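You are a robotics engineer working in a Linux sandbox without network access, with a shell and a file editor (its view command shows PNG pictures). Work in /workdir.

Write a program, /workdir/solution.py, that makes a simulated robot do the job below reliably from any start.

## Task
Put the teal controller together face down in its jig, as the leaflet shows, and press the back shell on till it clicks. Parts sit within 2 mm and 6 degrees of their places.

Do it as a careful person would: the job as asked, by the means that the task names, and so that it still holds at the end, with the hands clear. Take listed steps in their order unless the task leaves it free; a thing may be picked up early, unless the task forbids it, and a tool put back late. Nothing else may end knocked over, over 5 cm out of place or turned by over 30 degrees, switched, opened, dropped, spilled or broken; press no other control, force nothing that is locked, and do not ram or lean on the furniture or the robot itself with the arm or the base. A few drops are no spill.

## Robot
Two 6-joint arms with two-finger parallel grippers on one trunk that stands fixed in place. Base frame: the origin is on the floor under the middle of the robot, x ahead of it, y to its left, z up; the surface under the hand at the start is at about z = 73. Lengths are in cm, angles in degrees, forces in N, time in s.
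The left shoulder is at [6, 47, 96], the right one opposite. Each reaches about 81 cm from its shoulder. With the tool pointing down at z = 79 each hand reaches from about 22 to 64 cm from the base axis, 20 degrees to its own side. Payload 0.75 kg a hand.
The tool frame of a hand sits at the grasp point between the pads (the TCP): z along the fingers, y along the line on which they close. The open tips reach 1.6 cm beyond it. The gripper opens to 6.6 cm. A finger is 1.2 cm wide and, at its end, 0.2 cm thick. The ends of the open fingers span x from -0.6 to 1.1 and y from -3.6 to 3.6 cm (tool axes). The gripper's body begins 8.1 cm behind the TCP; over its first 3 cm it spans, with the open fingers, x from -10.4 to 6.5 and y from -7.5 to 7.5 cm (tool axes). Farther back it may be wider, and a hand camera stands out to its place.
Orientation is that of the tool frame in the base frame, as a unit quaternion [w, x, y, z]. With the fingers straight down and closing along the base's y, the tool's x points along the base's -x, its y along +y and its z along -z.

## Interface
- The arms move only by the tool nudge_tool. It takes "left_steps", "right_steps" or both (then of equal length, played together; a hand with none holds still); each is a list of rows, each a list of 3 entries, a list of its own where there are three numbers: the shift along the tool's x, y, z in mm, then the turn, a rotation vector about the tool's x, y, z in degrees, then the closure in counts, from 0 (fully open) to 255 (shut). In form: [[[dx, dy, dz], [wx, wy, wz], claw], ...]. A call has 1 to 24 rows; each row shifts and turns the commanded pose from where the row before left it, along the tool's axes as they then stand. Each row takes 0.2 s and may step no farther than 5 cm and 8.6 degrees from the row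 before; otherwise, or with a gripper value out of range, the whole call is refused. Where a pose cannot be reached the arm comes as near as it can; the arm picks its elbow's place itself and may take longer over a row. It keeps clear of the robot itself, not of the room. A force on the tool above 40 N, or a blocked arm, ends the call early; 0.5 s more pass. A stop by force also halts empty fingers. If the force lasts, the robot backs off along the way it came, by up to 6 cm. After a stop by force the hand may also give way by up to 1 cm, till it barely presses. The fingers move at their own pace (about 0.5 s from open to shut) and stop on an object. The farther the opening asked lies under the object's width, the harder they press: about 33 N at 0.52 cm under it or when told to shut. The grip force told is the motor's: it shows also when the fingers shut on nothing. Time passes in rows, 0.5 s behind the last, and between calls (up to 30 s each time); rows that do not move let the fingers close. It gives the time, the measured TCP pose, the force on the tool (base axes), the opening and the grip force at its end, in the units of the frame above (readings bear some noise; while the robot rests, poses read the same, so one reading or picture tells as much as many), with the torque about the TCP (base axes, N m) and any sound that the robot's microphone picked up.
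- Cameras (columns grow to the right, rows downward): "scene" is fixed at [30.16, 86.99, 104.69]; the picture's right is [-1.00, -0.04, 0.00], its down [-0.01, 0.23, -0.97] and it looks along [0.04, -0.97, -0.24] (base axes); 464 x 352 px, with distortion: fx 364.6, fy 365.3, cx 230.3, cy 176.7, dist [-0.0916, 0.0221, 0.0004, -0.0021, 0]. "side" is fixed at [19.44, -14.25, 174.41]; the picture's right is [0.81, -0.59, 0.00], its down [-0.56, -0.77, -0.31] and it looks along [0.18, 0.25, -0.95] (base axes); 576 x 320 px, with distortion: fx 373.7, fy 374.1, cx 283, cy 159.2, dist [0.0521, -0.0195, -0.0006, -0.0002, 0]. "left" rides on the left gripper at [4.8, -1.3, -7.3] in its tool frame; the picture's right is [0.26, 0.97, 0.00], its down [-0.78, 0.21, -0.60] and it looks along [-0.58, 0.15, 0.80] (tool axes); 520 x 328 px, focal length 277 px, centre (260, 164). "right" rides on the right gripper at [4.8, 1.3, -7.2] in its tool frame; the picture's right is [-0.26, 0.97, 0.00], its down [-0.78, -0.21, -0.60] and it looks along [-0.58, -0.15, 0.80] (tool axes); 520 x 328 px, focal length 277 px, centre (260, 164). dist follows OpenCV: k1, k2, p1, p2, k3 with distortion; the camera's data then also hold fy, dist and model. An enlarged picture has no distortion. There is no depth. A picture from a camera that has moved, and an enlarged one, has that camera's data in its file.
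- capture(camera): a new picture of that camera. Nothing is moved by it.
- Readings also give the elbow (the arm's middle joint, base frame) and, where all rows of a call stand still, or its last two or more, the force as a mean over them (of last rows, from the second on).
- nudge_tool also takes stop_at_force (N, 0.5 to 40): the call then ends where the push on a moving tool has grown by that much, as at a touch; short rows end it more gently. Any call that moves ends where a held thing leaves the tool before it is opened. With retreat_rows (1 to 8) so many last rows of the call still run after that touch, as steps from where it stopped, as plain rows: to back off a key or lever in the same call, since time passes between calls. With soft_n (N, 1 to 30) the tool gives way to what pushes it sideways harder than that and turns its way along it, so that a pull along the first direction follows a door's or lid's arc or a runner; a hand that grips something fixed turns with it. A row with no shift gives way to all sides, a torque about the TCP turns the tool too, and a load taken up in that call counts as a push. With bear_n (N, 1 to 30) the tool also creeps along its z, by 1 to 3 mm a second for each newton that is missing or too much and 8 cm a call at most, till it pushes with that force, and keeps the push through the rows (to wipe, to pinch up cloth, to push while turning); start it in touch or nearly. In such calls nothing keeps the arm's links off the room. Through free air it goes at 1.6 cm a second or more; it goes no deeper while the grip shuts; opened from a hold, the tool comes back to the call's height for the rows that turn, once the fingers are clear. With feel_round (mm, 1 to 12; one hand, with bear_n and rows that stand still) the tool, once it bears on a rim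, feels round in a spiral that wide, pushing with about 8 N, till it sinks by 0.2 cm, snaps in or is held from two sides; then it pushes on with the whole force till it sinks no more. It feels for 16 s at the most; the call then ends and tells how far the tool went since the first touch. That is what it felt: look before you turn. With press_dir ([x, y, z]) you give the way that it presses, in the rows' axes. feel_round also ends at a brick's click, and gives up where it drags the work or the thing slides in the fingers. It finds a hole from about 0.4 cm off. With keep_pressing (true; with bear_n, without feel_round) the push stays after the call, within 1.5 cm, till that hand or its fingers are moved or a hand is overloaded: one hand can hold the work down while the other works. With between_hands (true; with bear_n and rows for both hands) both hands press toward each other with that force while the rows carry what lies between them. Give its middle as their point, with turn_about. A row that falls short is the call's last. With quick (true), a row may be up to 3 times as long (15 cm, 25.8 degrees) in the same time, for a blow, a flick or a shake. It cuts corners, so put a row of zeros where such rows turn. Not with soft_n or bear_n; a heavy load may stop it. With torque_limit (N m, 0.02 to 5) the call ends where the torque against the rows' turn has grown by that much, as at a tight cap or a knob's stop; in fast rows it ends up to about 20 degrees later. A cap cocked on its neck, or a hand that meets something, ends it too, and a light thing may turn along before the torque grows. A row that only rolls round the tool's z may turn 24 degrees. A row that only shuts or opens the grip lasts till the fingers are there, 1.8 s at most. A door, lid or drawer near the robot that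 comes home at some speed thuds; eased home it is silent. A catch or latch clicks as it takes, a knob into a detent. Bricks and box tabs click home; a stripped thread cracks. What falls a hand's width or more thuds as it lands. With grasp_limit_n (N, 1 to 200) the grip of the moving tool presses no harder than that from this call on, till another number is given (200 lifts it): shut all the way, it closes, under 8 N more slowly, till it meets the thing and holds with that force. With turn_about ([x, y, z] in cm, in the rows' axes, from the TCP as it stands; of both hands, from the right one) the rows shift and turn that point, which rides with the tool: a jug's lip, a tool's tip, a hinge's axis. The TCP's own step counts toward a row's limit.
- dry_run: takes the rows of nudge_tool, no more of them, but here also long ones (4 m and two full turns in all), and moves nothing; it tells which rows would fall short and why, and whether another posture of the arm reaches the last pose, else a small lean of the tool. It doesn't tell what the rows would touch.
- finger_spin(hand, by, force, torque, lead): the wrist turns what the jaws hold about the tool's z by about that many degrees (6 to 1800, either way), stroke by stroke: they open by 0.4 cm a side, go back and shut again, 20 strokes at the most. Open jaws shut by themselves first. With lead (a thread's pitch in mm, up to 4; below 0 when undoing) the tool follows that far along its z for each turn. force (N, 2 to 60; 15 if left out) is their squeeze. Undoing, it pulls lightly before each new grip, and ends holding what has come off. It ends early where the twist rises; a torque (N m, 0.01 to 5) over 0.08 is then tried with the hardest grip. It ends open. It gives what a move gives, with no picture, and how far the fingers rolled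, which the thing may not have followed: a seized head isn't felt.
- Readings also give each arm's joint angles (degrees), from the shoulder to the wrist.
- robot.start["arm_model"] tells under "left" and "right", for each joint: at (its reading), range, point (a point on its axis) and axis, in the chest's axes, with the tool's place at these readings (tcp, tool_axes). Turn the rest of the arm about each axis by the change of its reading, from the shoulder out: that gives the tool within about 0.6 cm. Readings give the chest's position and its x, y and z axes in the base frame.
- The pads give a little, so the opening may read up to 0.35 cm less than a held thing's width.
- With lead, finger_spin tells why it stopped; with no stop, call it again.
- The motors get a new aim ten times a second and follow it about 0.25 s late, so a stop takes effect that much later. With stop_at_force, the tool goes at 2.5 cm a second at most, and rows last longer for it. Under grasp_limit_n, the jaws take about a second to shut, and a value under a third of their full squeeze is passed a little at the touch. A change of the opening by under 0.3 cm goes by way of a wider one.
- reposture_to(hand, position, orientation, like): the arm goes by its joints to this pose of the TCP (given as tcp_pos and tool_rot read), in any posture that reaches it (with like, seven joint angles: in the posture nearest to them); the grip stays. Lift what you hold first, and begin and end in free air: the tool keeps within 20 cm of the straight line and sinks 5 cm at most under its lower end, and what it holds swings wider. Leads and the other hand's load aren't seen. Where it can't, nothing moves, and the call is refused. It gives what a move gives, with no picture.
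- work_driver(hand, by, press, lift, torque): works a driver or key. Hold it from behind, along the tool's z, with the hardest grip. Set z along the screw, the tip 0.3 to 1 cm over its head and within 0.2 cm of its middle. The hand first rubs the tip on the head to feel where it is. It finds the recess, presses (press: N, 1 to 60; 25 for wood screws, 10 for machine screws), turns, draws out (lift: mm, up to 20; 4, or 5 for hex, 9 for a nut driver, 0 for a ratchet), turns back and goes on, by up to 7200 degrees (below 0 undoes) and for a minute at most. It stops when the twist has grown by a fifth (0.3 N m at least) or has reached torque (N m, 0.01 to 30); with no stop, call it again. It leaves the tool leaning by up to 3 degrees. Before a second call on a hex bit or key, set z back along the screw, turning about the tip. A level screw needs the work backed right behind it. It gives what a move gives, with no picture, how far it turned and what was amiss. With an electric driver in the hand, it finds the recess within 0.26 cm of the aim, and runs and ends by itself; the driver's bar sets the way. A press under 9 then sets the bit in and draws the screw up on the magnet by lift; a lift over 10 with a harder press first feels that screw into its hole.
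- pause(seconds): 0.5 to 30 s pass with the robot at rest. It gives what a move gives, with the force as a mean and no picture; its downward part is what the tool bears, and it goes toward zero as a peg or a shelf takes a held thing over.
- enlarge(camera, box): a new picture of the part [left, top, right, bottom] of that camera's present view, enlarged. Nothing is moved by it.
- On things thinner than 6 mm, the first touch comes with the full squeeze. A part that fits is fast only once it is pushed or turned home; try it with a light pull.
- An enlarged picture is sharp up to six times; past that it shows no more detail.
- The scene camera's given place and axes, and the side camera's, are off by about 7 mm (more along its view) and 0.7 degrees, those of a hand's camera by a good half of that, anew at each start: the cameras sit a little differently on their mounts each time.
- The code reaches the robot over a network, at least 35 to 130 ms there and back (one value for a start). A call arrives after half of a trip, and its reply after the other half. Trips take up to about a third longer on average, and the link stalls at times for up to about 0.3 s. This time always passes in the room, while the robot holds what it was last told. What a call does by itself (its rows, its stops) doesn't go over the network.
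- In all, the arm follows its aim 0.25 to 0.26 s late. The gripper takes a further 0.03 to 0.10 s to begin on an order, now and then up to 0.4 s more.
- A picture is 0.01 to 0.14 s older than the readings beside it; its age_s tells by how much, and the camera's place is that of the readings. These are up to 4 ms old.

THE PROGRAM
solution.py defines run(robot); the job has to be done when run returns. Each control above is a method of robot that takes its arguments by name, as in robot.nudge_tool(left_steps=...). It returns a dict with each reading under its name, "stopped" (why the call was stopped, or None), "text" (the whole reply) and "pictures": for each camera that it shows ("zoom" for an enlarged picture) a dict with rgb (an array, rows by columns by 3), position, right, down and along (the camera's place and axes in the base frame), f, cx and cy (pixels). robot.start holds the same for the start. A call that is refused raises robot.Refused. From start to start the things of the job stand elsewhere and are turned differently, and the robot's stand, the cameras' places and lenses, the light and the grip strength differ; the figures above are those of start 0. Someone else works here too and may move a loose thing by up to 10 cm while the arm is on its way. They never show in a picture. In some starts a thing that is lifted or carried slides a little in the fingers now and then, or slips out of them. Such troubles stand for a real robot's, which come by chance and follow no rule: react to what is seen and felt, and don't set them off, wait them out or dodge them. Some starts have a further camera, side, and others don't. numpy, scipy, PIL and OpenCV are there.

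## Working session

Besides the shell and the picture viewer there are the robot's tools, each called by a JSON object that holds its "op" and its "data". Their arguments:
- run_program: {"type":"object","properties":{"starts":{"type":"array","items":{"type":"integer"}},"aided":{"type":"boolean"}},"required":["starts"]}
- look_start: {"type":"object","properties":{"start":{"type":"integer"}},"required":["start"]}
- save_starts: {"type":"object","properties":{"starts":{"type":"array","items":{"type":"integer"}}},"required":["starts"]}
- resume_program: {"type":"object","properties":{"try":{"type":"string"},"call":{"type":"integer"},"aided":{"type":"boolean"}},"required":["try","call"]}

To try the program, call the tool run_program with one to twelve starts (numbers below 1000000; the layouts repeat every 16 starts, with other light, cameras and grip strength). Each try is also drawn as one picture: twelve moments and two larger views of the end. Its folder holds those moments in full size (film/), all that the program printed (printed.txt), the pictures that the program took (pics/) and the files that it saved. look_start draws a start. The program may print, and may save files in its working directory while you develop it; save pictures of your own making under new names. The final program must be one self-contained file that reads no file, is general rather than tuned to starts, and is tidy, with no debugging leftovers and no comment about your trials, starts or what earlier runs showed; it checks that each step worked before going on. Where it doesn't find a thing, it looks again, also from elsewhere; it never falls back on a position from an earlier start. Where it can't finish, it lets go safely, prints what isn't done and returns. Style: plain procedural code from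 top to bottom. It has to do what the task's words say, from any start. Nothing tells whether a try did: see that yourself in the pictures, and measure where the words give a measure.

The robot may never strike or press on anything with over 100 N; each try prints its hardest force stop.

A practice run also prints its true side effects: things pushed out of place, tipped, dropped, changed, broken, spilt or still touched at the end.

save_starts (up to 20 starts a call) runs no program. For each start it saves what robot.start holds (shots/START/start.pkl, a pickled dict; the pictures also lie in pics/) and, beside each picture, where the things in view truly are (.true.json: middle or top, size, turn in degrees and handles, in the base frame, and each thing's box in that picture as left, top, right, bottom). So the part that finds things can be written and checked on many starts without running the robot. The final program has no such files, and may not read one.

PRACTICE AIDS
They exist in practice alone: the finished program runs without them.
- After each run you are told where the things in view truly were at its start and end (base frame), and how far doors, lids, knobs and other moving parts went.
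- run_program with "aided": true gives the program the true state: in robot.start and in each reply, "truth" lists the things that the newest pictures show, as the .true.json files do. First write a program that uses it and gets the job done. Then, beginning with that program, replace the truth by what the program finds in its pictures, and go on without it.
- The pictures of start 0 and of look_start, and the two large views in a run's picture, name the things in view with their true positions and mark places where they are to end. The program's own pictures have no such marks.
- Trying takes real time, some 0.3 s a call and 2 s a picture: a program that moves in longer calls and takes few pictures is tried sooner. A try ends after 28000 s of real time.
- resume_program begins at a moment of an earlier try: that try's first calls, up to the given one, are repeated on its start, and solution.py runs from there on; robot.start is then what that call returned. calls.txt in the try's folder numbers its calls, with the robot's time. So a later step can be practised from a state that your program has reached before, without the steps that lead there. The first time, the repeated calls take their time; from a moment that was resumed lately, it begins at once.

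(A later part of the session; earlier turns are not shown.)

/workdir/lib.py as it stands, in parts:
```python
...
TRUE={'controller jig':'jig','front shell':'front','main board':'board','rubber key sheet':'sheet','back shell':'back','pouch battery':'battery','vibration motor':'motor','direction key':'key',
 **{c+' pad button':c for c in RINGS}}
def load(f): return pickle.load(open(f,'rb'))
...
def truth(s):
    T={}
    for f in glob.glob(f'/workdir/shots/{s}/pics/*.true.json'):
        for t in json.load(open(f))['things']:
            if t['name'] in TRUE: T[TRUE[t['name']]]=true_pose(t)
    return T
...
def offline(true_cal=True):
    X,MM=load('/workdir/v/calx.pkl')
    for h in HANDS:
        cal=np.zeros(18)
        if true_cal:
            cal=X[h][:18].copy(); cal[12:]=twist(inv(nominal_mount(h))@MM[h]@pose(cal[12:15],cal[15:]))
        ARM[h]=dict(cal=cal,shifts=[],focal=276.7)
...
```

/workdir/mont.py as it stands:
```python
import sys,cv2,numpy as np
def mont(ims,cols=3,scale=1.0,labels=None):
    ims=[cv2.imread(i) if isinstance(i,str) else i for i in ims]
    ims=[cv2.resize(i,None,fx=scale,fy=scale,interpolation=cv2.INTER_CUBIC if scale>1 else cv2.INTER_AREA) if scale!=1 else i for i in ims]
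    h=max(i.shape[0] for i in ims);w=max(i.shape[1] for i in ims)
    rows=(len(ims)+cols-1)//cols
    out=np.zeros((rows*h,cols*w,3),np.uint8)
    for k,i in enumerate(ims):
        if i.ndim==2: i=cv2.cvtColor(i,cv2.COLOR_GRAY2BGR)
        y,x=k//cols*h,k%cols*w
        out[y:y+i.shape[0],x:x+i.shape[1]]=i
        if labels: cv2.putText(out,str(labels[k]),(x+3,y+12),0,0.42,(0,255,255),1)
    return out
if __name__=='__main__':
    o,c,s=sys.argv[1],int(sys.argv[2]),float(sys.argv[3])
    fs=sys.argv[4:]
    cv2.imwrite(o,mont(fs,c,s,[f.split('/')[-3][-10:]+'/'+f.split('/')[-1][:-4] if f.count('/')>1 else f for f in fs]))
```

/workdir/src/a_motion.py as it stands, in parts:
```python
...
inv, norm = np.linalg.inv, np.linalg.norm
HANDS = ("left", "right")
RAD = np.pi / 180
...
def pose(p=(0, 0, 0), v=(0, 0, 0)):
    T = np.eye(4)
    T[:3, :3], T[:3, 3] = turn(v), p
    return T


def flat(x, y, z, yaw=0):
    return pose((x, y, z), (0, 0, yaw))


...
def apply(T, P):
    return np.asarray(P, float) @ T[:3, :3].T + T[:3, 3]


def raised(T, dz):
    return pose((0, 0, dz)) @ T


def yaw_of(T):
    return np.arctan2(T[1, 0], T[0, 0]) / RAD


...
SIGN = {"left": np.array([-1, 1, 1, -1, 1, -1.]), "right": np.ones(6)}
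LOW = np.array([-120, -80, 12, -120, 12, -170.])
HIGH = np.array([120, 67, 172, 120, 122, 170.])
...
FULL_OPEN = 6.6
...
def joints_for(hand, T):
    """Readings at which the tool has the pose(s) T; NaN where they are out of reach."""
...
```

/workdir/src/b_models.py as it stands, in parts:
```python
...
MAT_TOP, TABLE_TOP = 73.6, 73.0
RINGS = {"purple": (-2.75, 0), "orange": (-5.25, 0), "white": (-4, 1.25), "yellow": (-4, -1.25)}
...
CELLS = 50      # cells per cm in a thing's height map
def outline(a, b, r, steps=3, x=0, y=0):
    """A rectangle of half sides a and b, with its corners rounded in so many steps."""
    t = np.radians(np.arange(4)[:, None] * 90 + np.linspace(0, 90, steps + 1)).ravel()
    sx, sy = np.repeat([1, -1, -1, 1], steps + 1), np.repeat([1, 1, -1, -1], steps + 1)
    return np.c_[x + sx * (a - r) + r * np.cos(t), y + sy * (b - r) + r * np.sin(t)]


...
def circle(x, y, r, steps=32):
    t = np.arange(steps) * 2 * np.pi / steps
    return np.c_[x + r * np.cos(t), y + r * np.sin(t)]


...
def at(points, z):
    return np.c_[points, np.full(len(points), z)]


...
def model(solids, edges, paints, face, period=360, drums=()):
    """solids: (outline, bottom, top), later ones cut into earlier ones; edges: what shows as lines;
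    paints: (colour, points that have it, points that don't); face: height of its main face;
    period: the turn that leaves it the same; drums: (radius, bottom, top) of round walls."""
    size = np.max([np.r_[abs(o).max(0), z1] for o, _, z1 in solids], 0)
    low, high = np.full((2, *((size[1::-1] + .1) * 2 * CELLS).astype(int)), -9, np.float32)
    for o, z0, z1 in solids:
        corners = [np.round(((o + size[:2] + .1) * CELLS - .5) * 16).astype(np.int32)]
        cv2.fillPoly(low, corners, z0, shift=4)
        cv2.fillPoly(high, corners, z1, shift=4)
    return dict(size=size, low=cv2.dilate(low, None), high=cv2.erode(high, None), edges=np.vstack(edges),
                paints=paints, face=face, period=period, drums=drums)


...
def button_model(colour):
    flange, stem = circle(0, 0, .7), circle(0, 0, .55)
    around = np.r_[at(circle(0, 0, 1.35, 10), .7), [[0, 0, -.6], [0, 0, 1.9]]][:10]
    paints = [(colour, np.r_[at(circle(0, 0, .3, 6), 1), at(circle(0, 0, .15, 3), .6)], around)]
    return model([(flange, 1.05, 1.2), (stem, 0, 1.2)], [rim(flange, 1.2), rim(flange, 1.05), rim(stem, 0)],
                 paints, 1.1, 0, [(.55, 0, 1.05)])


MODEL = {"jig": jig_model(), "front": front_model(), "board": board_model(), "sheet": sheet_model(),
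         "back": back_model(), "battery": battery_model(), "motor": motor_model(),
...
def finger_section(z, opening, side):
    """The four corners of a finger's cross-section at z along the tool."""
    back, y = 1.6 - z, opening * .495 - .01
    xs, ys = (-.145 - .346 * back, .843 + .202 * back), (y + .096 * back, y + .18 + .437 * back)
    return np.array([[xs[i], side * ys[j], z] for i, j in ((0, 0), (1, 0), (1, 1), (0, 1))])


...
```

View /workdir/v/fit_key.png

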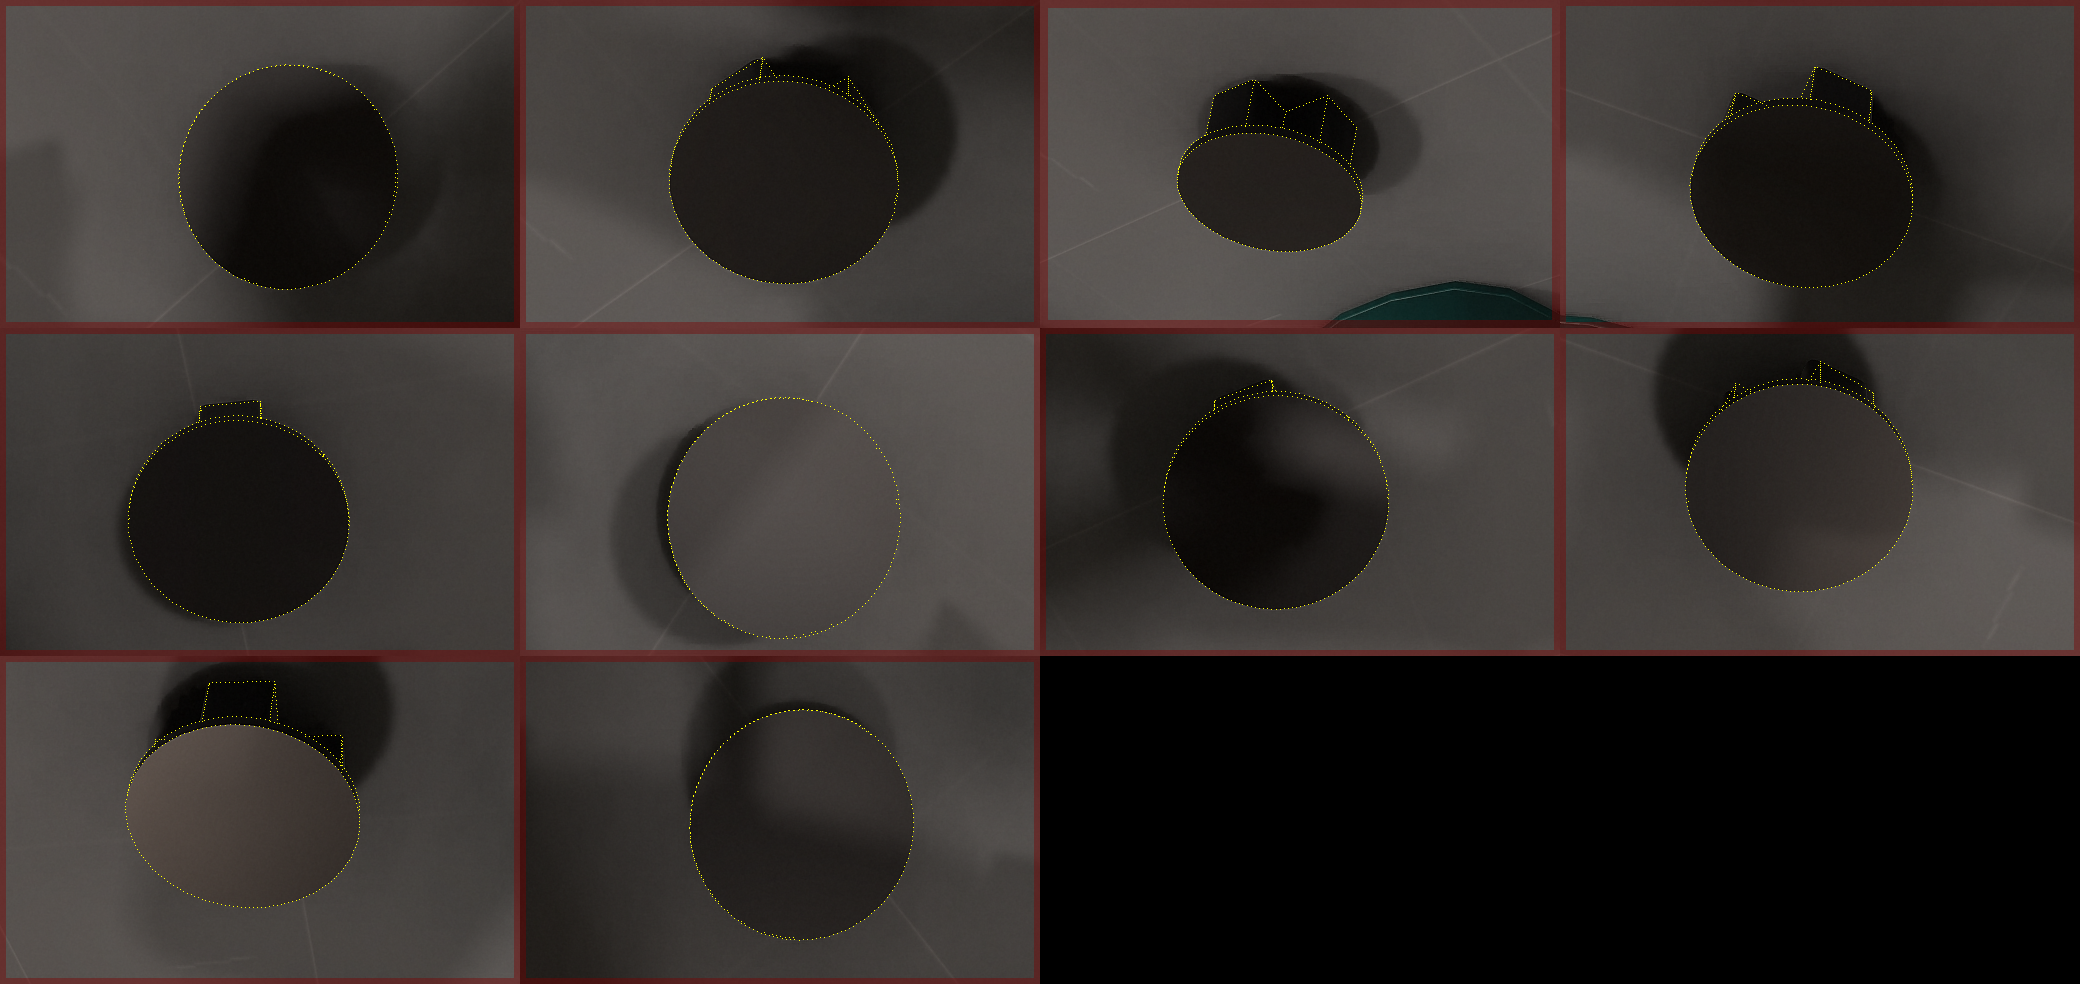

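View /workdir/v/fit_yellow.png

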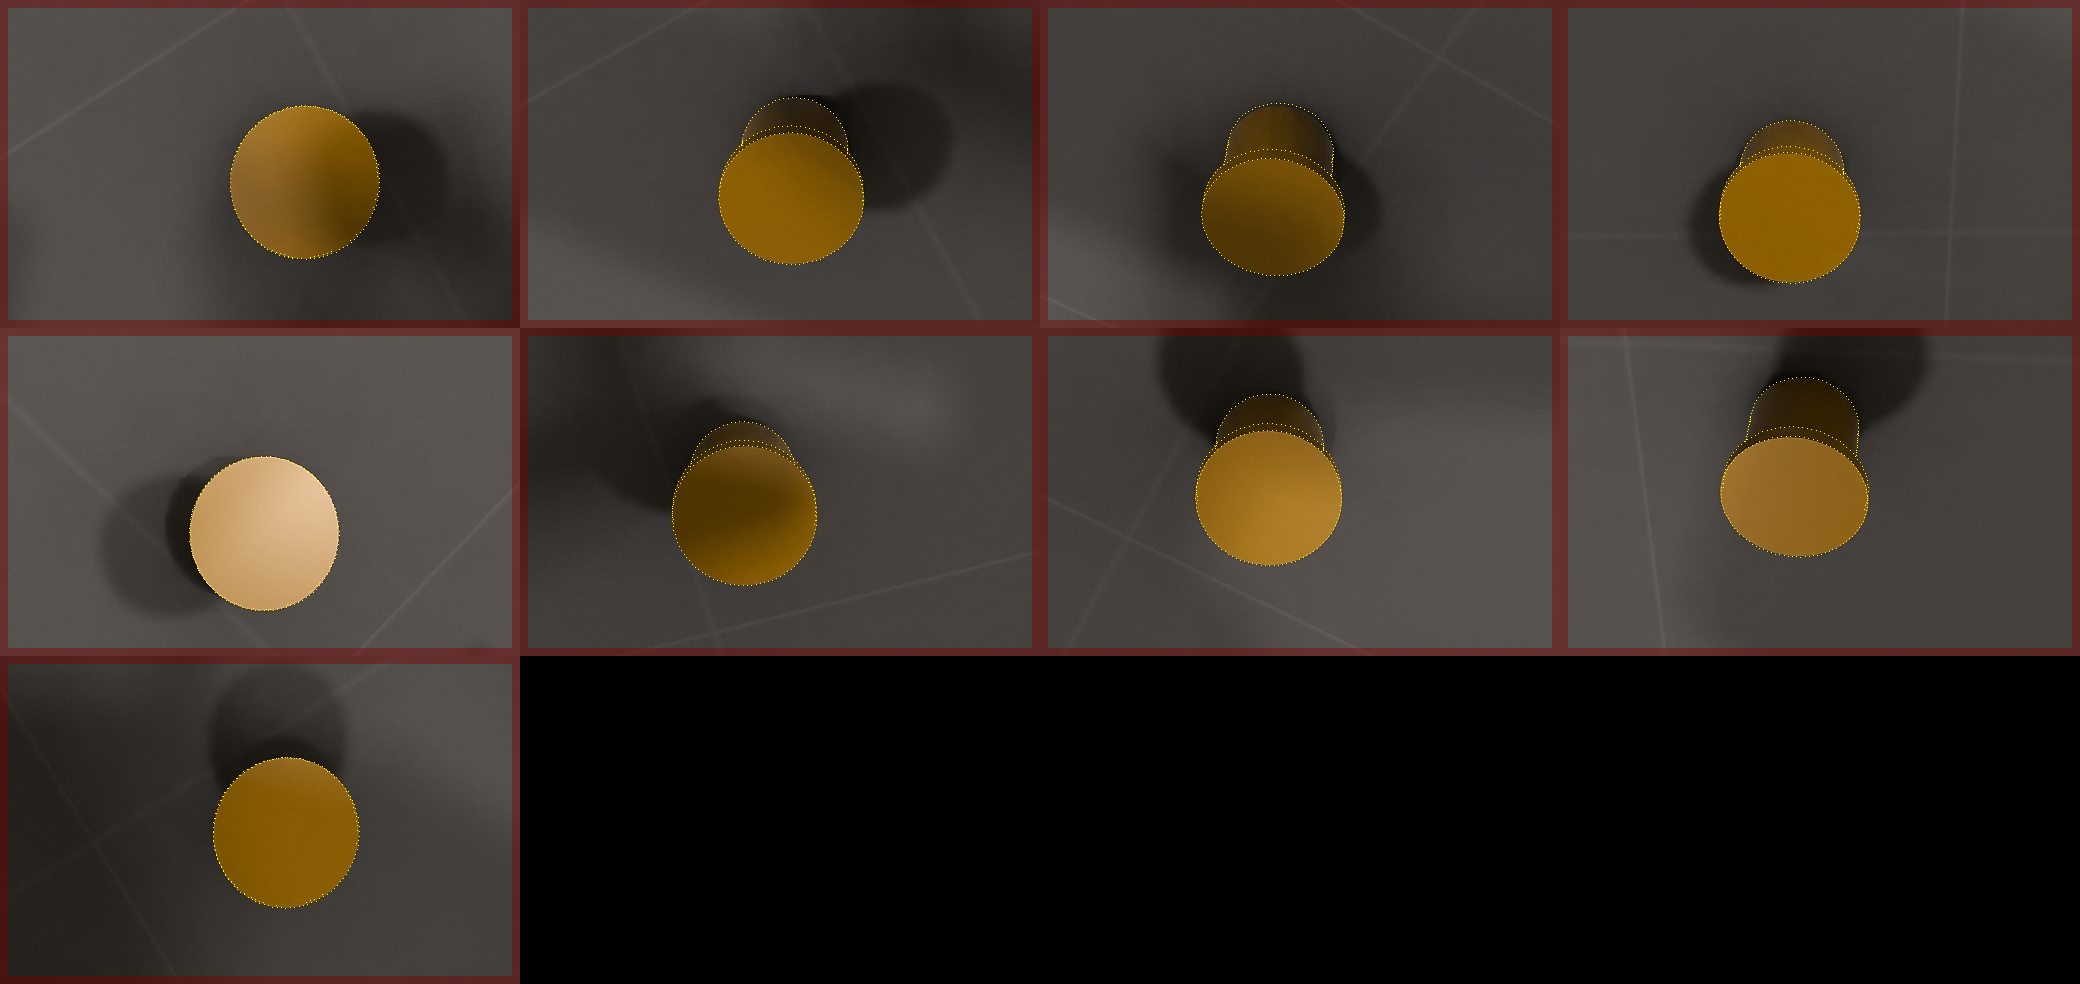

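```bash
cd /workdir; cat > t3.py <<'E'
from lib import *
import colorsys
for s in range(16):
    st=load(f'shots/{s}/start.pkl'); TR=truth(s)
    allt={t['name']:t for f in glob.glob(f'shots/{s}/pics/*.true.json') for t in json.load(open(f))['things']}
    mat=allt['project mat']['centre']; lf=allt.get('controller leaflet',{}).get('centre')
    out=f"{s} mat {mat[:2]} yaw {allt['project mat']['yaw']} leaf {np.round(np.array(lf)-mat,1)[:2]} "
    for h in HANDS:
        p=st['pictures'][h]; im=np.array(p['rgb'],float)
        R=np.c_[p['right'],p['down'],p['along']]
        P=np.array([[mat[0]+x,mat[1]+y,73.6] for x in np.arange(-12,13,1.) for y in np.arange(-32,33,1.)])
        C=(P-p['position'])@R; u=(C[:,:2]/C[:,2:]*p['f']+[p['cx'],p['cy']]).astype(int)
        ok=(u[:,0]>0)&(u[:,0]<519)&(u[:,1]>0)&(u[:,1]<85)
        if ok.sum()>20:
            c=np.median(im[u[ok,1],u[ok,0]],0); out+=f"{h} {c.astype(int)} {(c/c[1]).round(2)} "
    print(out)
E
python3 t3.py; python3 mont.py v/a.png 4 0.75 $(for s in 1 2 3 5 6 7 8 9 10 11 12 13; do echo shots/$s/pics/000_left.png; done)
```

```text
0 mat [43.0, 4.0] yaw -90.0 leaf [28.7  6.6] left [70 77 79] [0.91 1.   1.03] right [52 57 58] [0.91 1.   1.02] Traceback (most recent call last):
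  File "/workdir/t3.py", line 7, in <module>
    out=f"{s} mat {mat[:2]} yaw {allt['project mat']['yaw']} leaf {np.round(np.array(lf)-mat,1)[:2]} "
                                                                            ~~~~~~~~~~~~^~~~
TypeError: unsupported operand type(s) for -: 'NoneType' and 'float'
```

View /workdir/v/a.png

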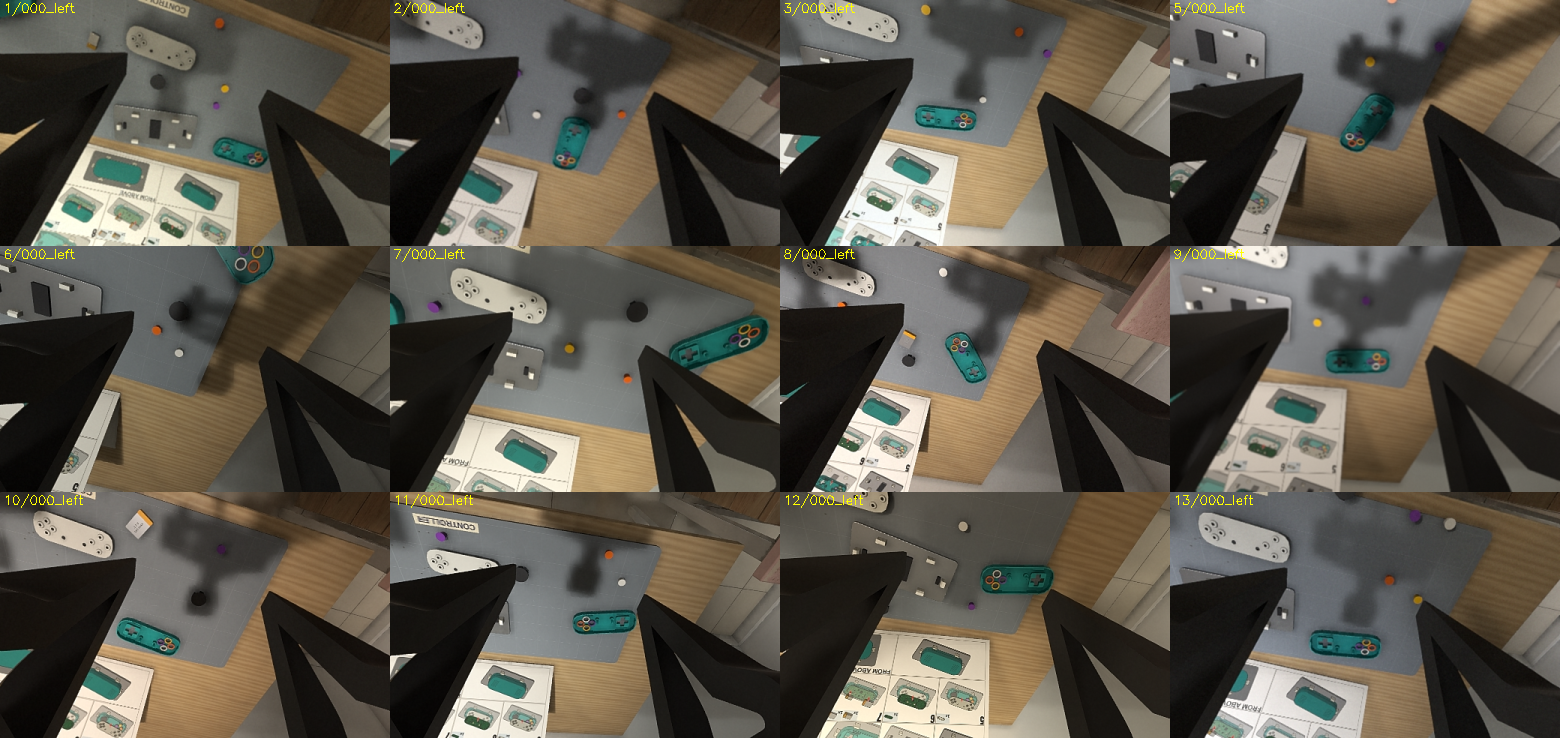

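```bash
cd /workdir; python3 - <<'E'
import re
s=open('src/b_models.py').read()
s=s.replace('''    return dict(size=size, low=cv2.dilate(low, None), high=cv2.erode(high, None), edges=np.vstack(edges),
                paints=paints, face=face, period=period, drums=drums)''','''    i, j = np.nonzero(high[::4, ::4] > 0)
    skin = np.vstack([np.c_[np.c_[j, i] * 4 / CELLS - size[:2] - .1, z[4 * i, 4 * j]] for z in (low, (low + high) / 2, high)])
    return dict(size=size, low=cv2.dilate(low, None), high=cv2.erode(high, None), skin=skin, edges=np.vstack(edges),
                paints=paints, face=face, period=period, drums=drums)''')
s=s.replace('''    around = np.r_[at(circle(0, 0, 1.35, 10), .7), [[0, 0, -.6], [0, 0, 1.9]]][:10]
    paints = [(colour, np.r_[at(circle(0, 0, .3, 6), 1), at(circle(0, 0, .15, 3), .6)], around)]''','''    paints = [(colour, np.r_[at(circle(0, 0, .3, 6), 1), at(circle(0, 0, .15, 3), .6)], at(circle(0, 0, 1.35, 10), .7))]''')
s=s.replace('''MODEL = {"jig"''','''def mat_model():
    paints = [("wood", at(outline(38, 18, 0, 1).repeat(4, 0), 0)[:0], None)]
    return None


MODEL = {"jig"''') if 0 else s
open('src/b_models.py','w').write(s)
E
cat > src/d_plan.py <<'E'

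# ---------------------------------------------------------------- planning

PLACE = {}      # pose of each thing, as last seen
ROOM = {}       # the mat's pose and the height map of all that stands fixed
ORIGIN, GRID, SPAN = np.array([0., -75]), 10, (1500, 1000)
DOWN = pose(v=(0, 180, 0))
HOVER = 3.5


def grips(width, level, lowest, depth, squeeze, azimuths=(0, 180), spots=((0, 0),), leans=range(-20, 46, 5), best=15):
    """Tool poses in a thing's frame that pinch it at the height level, leaning about the closing line.

    depth: how far up the finger it is pinched; lowest: the fingertips stay above that; best: the favoured lean.
    """
    found = []
    for azimuth, (x, y), lean in itertools.product(azimuths, spots, leans):
        up = depth if abs(lean) > 50 else min(depth, (level - lowest - .5 * abs(np.sin(lean * RAD))) / np.cos(lean * RAD))
        T = flat(x, y, level, azimuth) @ DOWN @ pose(v=(0, lean, 0)) @ pose((.07 * up - .35, 0, up - 1.6))
        cost = ((lean - best) / (20 if lean > best else 16)) ** 2 + .3 * (abs(x) + abs(y) > 0)
        found.append(dict(pose=T, width=width, squeeze=squeeze, cost=cost))
    return found


BUTTON_GRIPS = grips(1.4, 1.125, .3, .35, 14, (0,))
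GRIPS = {"jig": grips(1.38, 1.45, .8, .4, 30, spots=[(x, y) for x in (-4.1, 4.1) for y in (-3.5, 3.5)], azimuths=(90, 270))
         + grips(1.38, 1.45, .8, .4, 30, spots=[(-7.6, 0), (7.6, 0)]),
         "front": grips(5.8, .65, .2, .25, 20), "back": grips(5.8, 1.0, .5, .25, 20),
         "sheet": grips(4.4, .08, -.5, .3, 14), "board": grips(4.8, .08, -.5, .3, 20),
         "battery": grips(2.6, .45, .17, .2, 12), "motor": grips(1.4, .55, .2, .2, 14),
         "key": grips(2.9, 1.125, .3, .35, 14, range(0, 90, 15), leans=range(-30, 6, 5), best=-8),
         **{colour: BUTTON_GRIPS for colour in RINGS}}

# thing: (what it goes into, its pose there, the height above that at which it enters and at which it is let go)
SEAT = {"front": ("jig", flat(0, 0, 1), .85, .1), "key": ("front", flat(4, 0, -.35), 1.05, .6),
        **{colour: ("front", flat(x, y, -.35), 1.05, .65) for colour, (x, y) in RINGS.items()},
        "sheet": ("front", flat(0, 0, .85), 1.05, .5), "board": ("front", flat(0, 0, 1.2), .7, .3),
        "battery": ("board", flat(-4, 0, .16), .4, .1), "motor": ("board", flat(4.2, 0, .16), .4, .1),
        "back": ("front", flat(0, 0, 1.1), .4, .2)}


def cells_of(P):
    j, i = np.moveaxis(((P[..., :2] - ORIGIN) * GRID).astype(int), -1, 0)
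    return np.clip(i, 0, SPAN[0] - 1), np.clip(j, 0, SPAN[1] - 1)


def lay_ground(mat):
    """The table, the mat on it and, as a slope behind the mat, the leaflet."""
    X, Y = np.meshgrid(*[ORIGIN[k] + np.arange(SPAN[1 - k]) / GRID for k in (0, 1)])
    x, y, _ = np.moveaxis(apply(inv(mat), np.dstack([X, Y, X])), -1, 0)
    ground = np.where((abs(x) < 36) & (abs(y) < 16), MAT_TOP, TABLE_TOP + np.clip((y - 16.5) * 1.45, 0, 27))
    ROOM.update(mat=mat, ground=ground.astype(np.float32))


def obstacles(without=None, places=PLACE):
    """Height maps of all but one thing, widened by 0.1, 0.4 and 1.5 cm."""
    H = ROOM["ground"].copy()
    for name, T in places.items():
        if name != without:
            P = apply(T, MODEL[name]["skin"])
            np.maximum.at(H, cells_of(P), P[:, 2].astype(np.float32))
    return [cv2.dilate(H, np.ones((n, n))) for n in (3, 9, 31)]


def finger_points(opening):
    mix = np.linspace(0, 1, 4)[:, None, None]
    sections = [finger_section(z, opening, side) for z in (1.6, 1.3, 1, .5, 0, -1, -2, -3.5) for side in (1, -1)]
    return np.vstack([(s[[0, 3]] * mix + s[[1, 2]] * (1 - mix)).reshape(-1, 3) for s in sections])


BODY = np.array([[x, y, z] for x, z in ((6.5, -6.5), (6.5, -9), (2, -5.5), (-2, -5.5), (-4, -8.1), (-7, -9.5), (-10.4, -10.8), (-10.4, -13.5))
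                 for y in np.linspace(-7.5, 7.5, 7)])


def clearance(tools, points, heights):
    """Least height of the tool's points over a height map, for each tool pose."""
    P = points @ np.swapaxes(tools[..., :3, :3], -1, -2) + tools[..., None, :3, 3]
    return (P[..., 2] - heights[cells_of(P)]).min(-1)


def strain(hand, tools):
    """How awkward the tool poses are for the arm; infinite where it can't take them."""
    q = joints_for(hand, tools)
    margin = np.minimum(q - LOW, HIGH - q)
    cost = (np.maximum(50 - q[..., 2], 0) / 11) ** 2 + (np.maximum(q[..., 2] - 125, 0) / 10) ** 2
    cost += (np.maximum(15 - margin, 0) ** 2).sum(-1) / 100
    return np.where((margin > 3).all(-1), cost, np.inf)


def twins(name, T):
    """The poses in which the thing looks the same as in T."""
    return T[..., None, :, :] @ np.array([flat(0, 0, 0, a) for a in range(0, 360, MODEL[name]["period"] or 15)])


def grip_costs(hand, name, T, choices, maps=None):
    """Cost of having the thing at the pose(s) T in each of the grips, for each of its twins."""
    tools = twins(name, T)[..., None, :, :] @ np.array([g["pose"] for g in choices])
    cost = strain(hand, tools) + strain(hand, raised(tools, HOVER + 1)) / 4
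    if maps is not None:
        for width in {g["width"] for g in choices}:
            which = np.isfinite(cost) & [g["width"] == width for g in choices]
            fingers = np.r_[finger_points(width), finger_points(min(width + .6, FULL_OPEN))]
            clear = (clearance(tools[which], fingers, maps[0]) > 0) & (clearance(tools[which], BODY, maps[2]) > .5)
            cost[which] += np.where(clear, np.clip(-3 * clearance(tools[which], fingers, maps[1]), 0, 1.5), np.inf)
    return cost


def best_move(name, start, goal, maps):
    """The cheapest way of taking the thing from start to goal in one hand: (cost, hand, grip, start's twin)."""
    moves = []
    for hand in HANDS:
        take, give = (grip_costs(hand, name, T, GRIPS[name], maps) for T in (start, goal))
        cost = take + give.min(0) + [g["cost"] for g in GRIPS[name]]
        twin, k = np.unravel_index(cost.argmin(), cost.shape)
        moves.append((cost[twin, k], hand, GRIPS[name][k], twins(name, start)[twin]))
    return min(moves, key=lambda move: move[0])


def resting_places(name, maps):
    """Poses in which the thing could be put down on a free part of the mat."""
    free = cv2.distanceTransform((abs(maps[0] - MAT_TOP) < .05).astype(np.uint8), cv2.DIST_L2, 5) / GRID
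    a, b, _ = MODEL[name]["size"]
    spine = at(np.linspace([b - a, 0], [a - b, 0], 5), 0)
    poses = np.array([ROOM["mat"] @ flat(x, y, 0, yaw) for x in np.arange(-32, 33, 3.2) for y in np.arange(-12, 13, 2.4)
                      for yaw in range(0, MODEL[name]["period"] or 1, 30)])
    return poses[np.array([free[cells_of(apply(T, spine))].min() > b + 1.6 for T in poses])]


def plan_move(name, goal):
    """The next move toward goal, by way of a resting place if no hand can do it at once.

    Returns (cost, hand, grip, the pose it is taken at, the resting place or None).
    """
    start, maps = PLACE[name], obstacles(name)
    plans = [best_move(name, start, goal, maps) + (None,)]
    if plans[0][0] > 6:
        stops, own = resting_places(name, maps), np.array([g["cost"] for g in GRIPS[name]])
        there = [grip_costs(hand, name, stops, GRIPS[name]).min(1) + own for hand in HANDS]
        rough = sum(np.min([(cost + grip_costs(hand, name, T, GRIPS[name], maps).min(0)).min(1)
                            for hand, cost in zip(HANDS, there)], 0) for T in (start, goal))
        for stop in stops[np.argsort(rough + .01 * norm(stops[:, :2, 3] - start[:2, 3], axis=1))[:12]]:
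            first, second = best_move(name, start, stop, maps), best_move(name, stop, goal, maps)
            plans.append((first[0] + second[0] + (9 if name in ("sheet", "board") else 4),) + first[1:] + (stop,))
    return min(plans, key=lambda plan: plan[0])


def seat_in_jig(name):
    holder, T, _, _ = SEAT[name]
    return T if holder == "jig" else seat_in_jig(holder) @ T
E
sed -i 's/LOW = np.array(\[-120, -80, 12,/LOW = np.array([-120, -80, 27,/' src/a_motion.py
cat > t4.py <<'E'
from lib import *
offline(False)
for s in range(16):
    allt={t['name']:t for f in glob.glob(f'shots/{s}/pics/*.true.json') for t in json.load(open(f))['things']}
    PLACE.clear(); PLACE.update(truth(s)); m=allt['project mat']; lay_ground(flat(*m['centre'][:2],MAT_TOP,-90))
    for n in PLACE:
        if n not in('sheet','board'): PLACE[n][2,3]=MAT_TOP
    jig=PLACE['jig']
    if jig[1,0]>0: jig=jig@flat(0,0,0,180)
    out=f'{s} jig {jig[:2,3]} {yaw_of(jig):.0f}: '; t=time.time()
    for n in SEAT:
        goal=jig@seat_in_jig(n)
        if n not in PLACE: out+=f'{n} ? '; continue
        c,h,g,T,stop=plan_move(n,raised(goal,SEAT[n][3]))
        lean=np.degrees(np.arcsin(g['pose'][2,0]))
        out+=f"{n[:3]} {c:.0f}{h[0].upper()}{lean:.0f}{'*' if stop is not None else ''} "
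        PLACE[n]=goal
    print(out,'%.0fs'%(time.time()-t))
E
python3 t4.py
```

```text
0 jig [47.  4.] -90: fro 0L15 key 1R-20 pur 0L15 ora 0L15 whi 0L15 yel 0L15 she infL-20 boa infL-20 bat 4R45 mot 0R25 bac 1R30  1s
1 jig [57.6 23.3] -83: fro 0L15 key 0L-10 pur 0L15 ora 0L15 whi 0L15 yel 0L15 she 1L-0 boa infL-20 bat 4R20* mot 0L15 bac 5L-20  1s
2 jig [56.7 -6.2] -73: fro infL-20 key 5L-10* pur 3R35 ora 2L35 whi 5R45 yel 1R25 she infL-20 boa infL-20 bat 8R15* mot infL-20 bac infL-20  2s
3 jig [52. -6.] -90: fro infL-20 key 0R-10 pur 2L35 ora 2L30 whi 2L35 yel 0R25 she infL-20 boa 0R25 bat infL-20 mot 0R20 bac 0R25  1s
4 jig [47. -6.] -90: fro 3L40 key 1R-20 pur 1L25 ora 0L25 whi 1L30 yel 1L25 she 2R-0 boa 0R15 bat 0R20 mot 0R10 bac 0R15  0s
5 jig [47. -6.] -90: fro 7L20* key 1R-20 pur 1L25 ora 0L25 whi 0R20 yel 1L25 she 2R-0 boa 0R15 bat 1R25 mot 1R5 bac 0R15  0s
6 jig [53.  7.] -89: fro 1L25 key 2L-25 pur 0L15 ora 0L15 whi 0L15 yel 7R40* she infL-20 boa infL-20 bat 4R15* mot 6R15* bac 4R15*  2s
7 jig [ 47. -11.] -90: fro 8L5* key 1R-20 pur 0R15 ora 2L30 whi 0R15 yel 0R15 she 1R-0 boa 0R15 bat 0R15 mot 0R15 bac 0R15  0s
8 jig [54.2 -7.6] -86: fro 7L15* key 5L-20* pur 3R20 ora 1R30 whi 2R35 yel 3R40 she infL-20 boa 1R25 bat 7L15* mot 1R20 bac 1R25  1s
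9 jig [47. -6.] -90: fro 3L40 key 5L-10* pur 1L25 ora 0R20 whi 0R20 yel 1L25 she 2R-0 boa 0R15 bat 0R20 mot 0R10 bac 0R15  1s
10 jig [54.8 -7.6] -80: fro infL-20 key 6L-10* pur 4L45 ora 1R30 whi 1R25 yel 0R25 she infL-20 boa infL-20 bat infL-20 mot 1R30 bac 2R35  2s
11 jig [57. -6.] -90: fro infL-20 key 2R-25 pur infL-20 ora 4L40 whi 7L15* yel 4R40 she infL-20 boa infL-20 bat infL-20 mot 1R30 bac infL-20  2s
12 jig [46.3  4.2] -102: fro 0L20 key infL-30 pur 0L15 ora 0L25 whi 0L15 yel 0L15 she infL-20 boa 1R25 bat 2R35 mot 0R15 bac 1R30  1s
13 jig [ 52. -11.] -90: fro 9L35* key 0R-10 pur 2R30 ora 3R40 whi 3R40 yel 4L15* she 2R-0 boa 0R15 bat 0R20 mot 0R20 bac 0R15  1s
14 jig [52. -1.] -90: fro infL-20 key 5L-10* pur 1L30 ora 0L25 whi 1L25 yel 0L25 she infL-20 boa infL-20 bat 5R15* mot infL-20 bac 2R35  2s
15 jig [52. -1.] -90: fro infL-20 key 1R-20 pur 0L25 ora 0L25 whi 1L25 yel 0L25 she infL-20 boa infL-20 bat 5R15* mot 1R25 bac 2R30  1s
```

```bash
cd /workdir; python3 - <<'E'
s=open('src/d_plan.py').read()
s=s.replace('''"front": grips(5.8, .65, .2, .25, 20), "back": grips(5.8, 1.0, .5, .25, 20),
         "sheet": grips(4.4, .08, -.5, .3, 14), "board": grips(4.8, .08, -.5, .3, 20),''','''"front": grips(5.8, .65, .2, .25, 20, spots=((0, 0), (-2, 0), (2, 0))),
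         "back": grips(5.8, 1.0, .5, .25, 20, (0,), ((0, 0), (-2, 0), (2, 0))),
         "sheet": grips(4.4, .08, -.3, .3, 14, spots=((0, 0), (-1.2, 0), (1.2, 0))),
         "board": grips(4.8, .08, -.3, .3, 20, spots=((0, 0), (-1.2, 0), (1.2, 0))),''')
s=s.replace('flat(0, 0, .85), 1.05, .5)','flat(0, 0, .85), 1.05, .57)')
s=s.replace('''for x in np.arange(-32, 33, 3.2) for y in np.arange(-12, 13, 2.4)
                      for yaw in range(0, MODEL[name]["period"] or 1, 30)])
    return poses[np.array([free[cells_of(apply(T, spine))].min() > b + 1.6 for T in poses])]''','''for x in np.arange(-32, 33, 2) for y in np.arange(-14, 15, 1)
                      for yaw in range(0, MODEL[name]["period"] or 1, 15)])
    poses = poses[clearance(poses * [1, 1, 0, 1] * [[1], [1], [0], [1]], spine, -free) > b + .8]
    return poses[::len(poses) // 2500 + 1]''')
open('src/d_plan.py','w').write(s)
E
python3 t4.py
```

```text
0 jig [47.  4.] -90: fro 0L15 key 1R-20 pur 0L15 ora 0L15 whi 0L15 yel 0L15 she 0L15 boa 1R30 bat 4R45 mot 0R25 bac 1R25  0s
1 jig [57.6 23.3] -83: fro 0L15 key 0L-10 pur 0L15 ora 0L15 whi 0L15 yel 0L15 she 0L15 boa infL-20 bat 4R15* mot 0L15 bac 4L-15  1s
2 jig [56.7 -6.2] -73: fro infL-20 key 5L-10* pur 3R35 ora 2L35 whi 5R45 yel 1R25 she infL-20 boa infL-20 bat 8R15* mot infL-20 bac infL-20  5s
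3 jig [52. -6.] -90: fro 6L20* key 0R-10 pur 2L35 ora 2L30 whi 2L35 yel 0R25 she 0R25 boa 0R25 bat infL-20 mot 0R20 bac 0R25  1s
4 jig [47. -6.] -90: fro 2L30 key 1R-20 pur 1L25 ora 0L25 whi 1L30 yel 1L25 she 0R15 boa 0R15 bat 0R20 mot 0R10 bac 0R15  0s
5 jig [47. -6.] -90: fro 5L20* key 1R-20 pur 1L25 ora 0L25 whi 0R20 yel 1L25 she 0R15 boa 0R15 bat 1R25 mot 1R5 bac 0R15  1s
6 jig [53.  7.] -89: fro 1L20 key 2L-25 pur 0L15 ora 0L15 whi 0L15 yel 7R40* she 1L25 boa infL-20 bat 4R15* mot 6R15* bac 4R15*  3s
7 jig [ 47. -11.] -90: fro 4L15* key 1R-20 pur 0R15 ora 2L30 whi 0R15 yel 0R15 she 0R15 boa 0R15 bat 0R15 mot 0R15 bac 0R15  1s
8 jig [54.2 -7.6] -86: fro 5L15* key 5L-20* pur 3R20 ora 1R30 whi 2R35 yel 3R40 she 1R25 boa 1R25 bat 7L15* mot 1R20 bac 1R25  2s
9 jig [47. -6.] -90: fro 2L30 key 4L-10* pur 1L25 ora 0R20 whi 0R20 yel 1L25 she 0R15 boa 0R15 bat 0R20 mot 0R10 bac 0R15  1s
10 jig [54.8 -7.6] -80: fro infL-20 key 4L-10* pur 4L45 ora 1R30 whi 1R25 yel 0R25 she 2R30 boa 2R30 bat infL-20 mot 1R30 bac 2R30  2s
11 jig [57. -6.] -90: fro 9L15* key 2R-25 pur infL-20 ora 4L40 whi 7L15* yel 4R40 she 3R40 boa 4R40 bat infL-20 mot 1R30 bac 3R30  3s
12 jig [46.3  4.2] -102: fro 0L20 key infL-30 pur 0L15 ora 0L25 whi 0L15 yel 0L15 she 0L20 boa 1R25 bat 2R35 mot 0R15 bac 1R25  1s
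13 jig [ 52. -11.] -90: fro 6L30* key 0R-10 pur 2R30 ora 3R40 whi 3R40 yel 4L15* she 0R15 boa 0R15 bat 0R20 mot 0R20 bac 0R15  2s
14 jig [52. -1.] -90: fro 3L35 key 5L-10* pur 1L30 ora 0L25 whi 1L25 yel 0L25 she 2R30 boa 2R30 bat 5R15* mot infL-20 bac 1R30  2s
15 jig [52. -1.] -90: fro 3L35 key 1R-20 pur 0L25 ora 0L25 whi 1L25 yel 0L25 she 2R30 boa 2R30 bat 5R15* mot 1R25 bac 2R25  1s
```

```bash
cd /workdir; cat > t5.py <<'E'
from lib import *
for s in range(16):
    allt={t['name']:t for f in glob.glob(f'shots/{s}/pics/*.true.json') for t in json.load(open(f))['things']}
    print(s,'mat',allt['project mat']['centre'][:2],' '.join(f"{TRUE[n][:3]}({t['centre'][0]:.0f},{t['centre'][1]:.0f},{t['yaw']:.0f})" for n,t in sorted(allt.items(),key=lambda a:TRUE.get(a[0],'')) if n in TRUE))
E
python3 t5.py
```

```text
0 mat [43.0, 4.0] bac(31,-20,-66) bat(48,-29,110) boa(52,-16,-97) fro(44,32,12) jig(47,4,-90) key(30,7,160) mot(43,-22,112) ora(36,-4,-67) pur(29,-3,150) she(36,6,-94) whi(31,29,97) yel(35,35,-3)
1 mat [48.0, 19.0] bac(41,-6,120) bat(50,-13,87) boa(58,-0,-97) fro(59,44,-95) jig(58,23,-83) key(47,22,85) mot(43,10,-14) ora(34,29,-47) pur(48,34,85) she(40,21,-94) whi(33,16,-56) yel(44,34,-111)
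2 mat [48.0, -11.0] bac(36,-28,95) bat(50,-21,85) boa(58,-30,-97) fro(57,16,-176) jig(57,-6,107) key(45,14,93) mot(53,-44,-168) ora(46,22,78) pur(44,3,-37) she(40,-9,-94) whi(51,8,149) yel(30,10,91)
3 mat [48.0, -6.0] bac(50,-32,-91) bat(60,-6,-31) boa(58,-26,-97) fro(58,13,-84) jig(52,-6,-90) key(32,-8,-84) mot(36,-14,-36) ora(36,22,168) pur(38,29,75) she(40,-4,-94) whi(50,20,-149) yel(36,6,23)
4 mat [43.0, -6.0] bac(31,-26,124) bat(47,-38,-2) boa(52,-26,-97) fro(44,9,4) jig(47,-6,-90) key(33,10,-94) mot(51,-37,57) ora(38,25,-31) pur(29,-4,-15) she(36,-4,-94) whi(32,27,-180) yel(35,18,-51)
5 mat [43.0, -6.0] bac(33,-34,-108) bat(31,9,-125) boa(52,-26,-97) fro(54,22,165) jig(47,-6,-90) key(56,-8,-166) mot(45,-20,-146) ora(33,19,132) pur(37,28,-26) she(36,-4,-94) whi(27,4,15) yel(42,19,15)
6 mat [48.0, -1.0] bac(36,-28,63) bat(34,-17,161) boa(58,-20,-97) fro(36,31,-125) jig(53,7,91) key(48,27,3) mot(45,-10,73) ora(52,25,-70) pur(34,-2,34) she(40,1,-94) whi(54,29,55) yel(60,-2,91)
7 mat [43.0, -11.0] bac(41,-29,-95) bat(43,-41,-34) boa(52,-30,-97) fro(34,23,-49) jig(47,-11,-90) key(32,9,47) mot(29,-32,-152) ora(44,12,53) pur(39,-18,168) she(36,-9,-94) whi(30,-13,-178) yel(41,1,24)
8 mat [48.0, -6.0] bac(37,-31,-142) bat(50,9,163) boa(58,-26,-97) fro(51,23,41) jig(54,-8,94) key(55,10,92) mot(37,-15,-57) ora(46,-4,-81) pur(36,-20,-44) she(40,-4,-94) whi(34,14,157) yel(62,-4,95)
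9 mat [43.0, -6.0] bac(33,-34,35) bat(44,-27,-20) boa(52,-26,-97) fro(53,17,-77) jig(47,-6,-90) key(29,21,-177) mot(34,-15,-150) ora(31,5,148) pur(40,16,-122) she(36,-4,-94) whi(27,-8,-57) yel(46,8,35)
10 mat [48.0, -6.0] bac(40,-35,88) bat(36,6,148) boa(58,-26,-97) fro(59,11,-102) jig(55,-8,-80) key(46,18,-17) mot(50,-37,-61) ora(46,-23,25) pur(36,19,28) she(40,-4,-94) whi(32,-0,-69) yel(30,-4,-104)
11 mat [53.0, -6.0] bac(45,-28,-177) bat(38,-17,-49) boa(62,-26,-97) fro(55,23,102) jig(57,-6,-90) key(46,6,6) mot(45,-35,46) ora(39,21,-97) pur(41,-7,171) she(46,-4,-94) whi(44,24,74) yel(67,-13,106)
12 mat [43.0, -6.0] bac(34,-30,-162) bat(51,-36,-118) boa(52,-26,-97) fro(45,25,101) jig(46,4,-102) key(56,0,-23) mot(35,-15,-108) ora(28,-12,-142) pur(52,18,13) she(36,-4,-94) whi(37,13,-153) yel(30,17,-177)
13 mat [48.0, -11.0] bac(35,-34,87) bat(52,-41,158) boa(58,-30,-97) fro(58,8,-84) jig(52,-11,-90) key(32,3,-101) mot(45,-42,116) ora(42,12,21) pur(32,13,43) she(40,-9,-94) whi(32,18,-54) yel(44,18,-122)
14 mat [48.0, -1.0] bac(54,-33,163) bat(46,-17,20) boa(58,-20,-97) fro(43,31,-172) jig(52,-1,-90) key(33,22,-155) mot(64,-25,-38) ora(60,26,94) pur(41,-8,117) she(40,1,-94) whi(33,-3,24) yel(50,21,-77)
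15 mat [48.0, -1.0] bac(38,-17,-161) bat(40,-28,107) boa(58,-20,-97) fro(58,18,-84) jig(52,-1,-90) key(31,-2,-29) mot(38,-8,-19) ora(38,25,166) pur(43,10,100) she(40,1,-94) whi(46,27,87) yel(52,28,-19)
```

```bash
cd /workdir; python3 - <<'E'
s=open('src/d_plan.py').read()
s=s.replace('''def grips(width, level, lowest, depth, squeeze, azimuths=(0, 180), spots=((0, 0),), leans=range(-20, 46, 5), best=15):''','''def grips(width, level, lowest, depth, squeeze, azimuths=(0, 180), spots=((0, 0),), leans=range(-20, 46, 5), best=15, extra=0):''')
s=s.replace('''** 2 + .3 * (abs(x) + abs(y) > 0)''','''** 2 + .3 * (abs(x) + abs(y) > 0) + extra''')
s=s.replace('''"board": grips(4.8, .08, -.3, .3, 20, spots=((0, 0), (-1.2, 0), (1.2, 0))),''','''"board": grips(4.8, .08, -.3, .3, 20, spots=((0, 0), (-1.2, 0), (1.2, 0)))
         + grips(4.1, .4, .18, .2, 25, (90, 270), [(-4, 0)], extra=3) + grips(3.08, .4, .18, .2, 25, (90, 270), [(4.2, 0)], extra=3),''')
s=s.replace('''"battery": grips(2.6, .45, .17, .2, 12), "motor": grips(1.4, .55, .2, .2, 14),''','''"battery": grips(2.6, .45, .17, .2, 12) + grips(3.6, .55, .33, .2, 12, (90, 270), extra=1),
         "motor": grips(1.4, .55, .2, .2, 14) + grips(2.6, .65, .35, .2, 14, (90, 270), extra=1),''')
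s=s.replace("leans=range(-30, 6, 5), best=-8)","leans=range(-30, 46, 5), best=-8)")
open('src/d_plan.py','w').write(s)
E
sed -i "s/{lean:.0f}{'\*'/{lean:.0f}{'x' if abs(g['pose'][0,1])>.9 and n!='key' else ''}{'*'/" t4.py; python3 t4.py; python3 mont.py v/a.png 3 1 runs/006_start4/main_board_{6,7,9}z.png runs/006_start4/rubber_key_sheet_{5,6,7}z.png
```

```text
0 jig [47.  4.] -90: fro 0L15 key 1R-20 pur 0L15 ora 0L15 whi 0L15 yel 0L15 she 0L15 boa 1R30 bat 4R45 mot 0R25 bac 1R25  0s
1 jig [57.6 23.3] -83: fro 0L15 key 0L-10 pur 0L15 ora 0L15 whi 0L15 yel 0L15 she 0L15 boa 6L40x bat 4R15* mot 0L15 bac 4L-15  2s
2 jig [56.7 -6.2] -73: fro infL-20 key 5L-10* pur 3R35 ora 2L35 whi 5R45 yel 1R25 she infL-20 boa 4R20x bat 6R15* mot 1R25x bac infL-20  5s
3 jig [52. -6.] -90: fro 6L20* key 0R-10 pur 2L35 ora 2L30 whi 2L35 yel 0R25 she 0R25 boa 0R25 bat 3R35x mot 0R20 bac 0R25  1s
4 jig [47. -6.] -90: fro 2L30 key 1R-20 pur 1L25 ora 0L25 whi 1L30 yel 1L25 she 0R15 boa 0R15 bat 0R20 mot 0R10 bac 0R15  0s
5 jig [47. -6.] -90: fro 5L20* key 1R-20 pur 1L25 ora 0L25 whi 0R20 yel 1L25 she 0R15 boa 0R15 bat 1R25 mot 1R5 bac 0R15  1s
6 jig [53.  7.] -89: fro 1L20 key 2L-25 pur 0L15 ora 0L15 whi 0L15 yel 7R40* she 1L25 boa 16R15x* bat 4R15* mot 6R15* bac 4R15*  4s
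7 jig [ 47. -11.] -90: fro 4L15* key 1R-20 pur 0R15 ora 2L30 whi 0R15 yel 0R15 she 0R15 boa 0R15 bat 0R15 mot 0R15 bac 0R15  1s
8 jig [54.2 -7.6] -86: fro 5L15* key 5L-20* pur 3R20 ora 1R30 whi 2R35 yel 3R40 she 1R25 boa 1R25 bat 6L15* mot 1R20 bac 1R25  3s
9 jig [47. -6.] -90: fro 2L30 key 4L-10* pur 1L25 ora 0R20 whi 0R20 yel 1L25 she 0R15 boa 0R15 bat 0R20 mot 0R10 bac 0R15  2s
10 jig [54.8 -7.6] -80: fro infL-20 key 4L-10* pur 4L45 ora 1R30 whi 1R25 yel 0R25 she 2R30 boa 2R30 bat 6L15* mot 1R15x bac 2R30  3s
11 jig [57. -6.] -90: fro 9L15* key 2R-25 pur infL-20 ora 4L40 whi 7L15* yel 4R40 she 3R40 boa 4R25x bat infL-20 mot 1R30 bac 3R30  2s
12 jig [46.3  4.2] -102: fro 0L20 key 7L35 pur 0L15 ora 0L25 whi 0L15 yel 0L15 she 0L20 boa 1R25 bat 2R35 mot 0R15 bac 1R25  2s
13 jig [ 52. -11.] -90: fro 6L30* key 0R-10 pur 2R30 ora 3R40 whi 3R40 yel 4L15* she 0R15 boa 0R15 bat 0R20 mot 0R20 bac 0R15  2s
14 jig [52. -1.] -90: fro 3L35 key 5L-10* pur 1L30 ora 0L25 whi 1L25 yel 0L25 she 2R30 boa 2R30 bat 5R15* mot infL-20 bac 1R30  3s
15 jig [52. -1.] -90: fro 3L35 key 1R-20 pur 0L25 ora 0L25 whi 1L25 yel 0L25 she 2R30 boa 2R30 bat 5R15* mot 1R25 bac 2R25  1s
```

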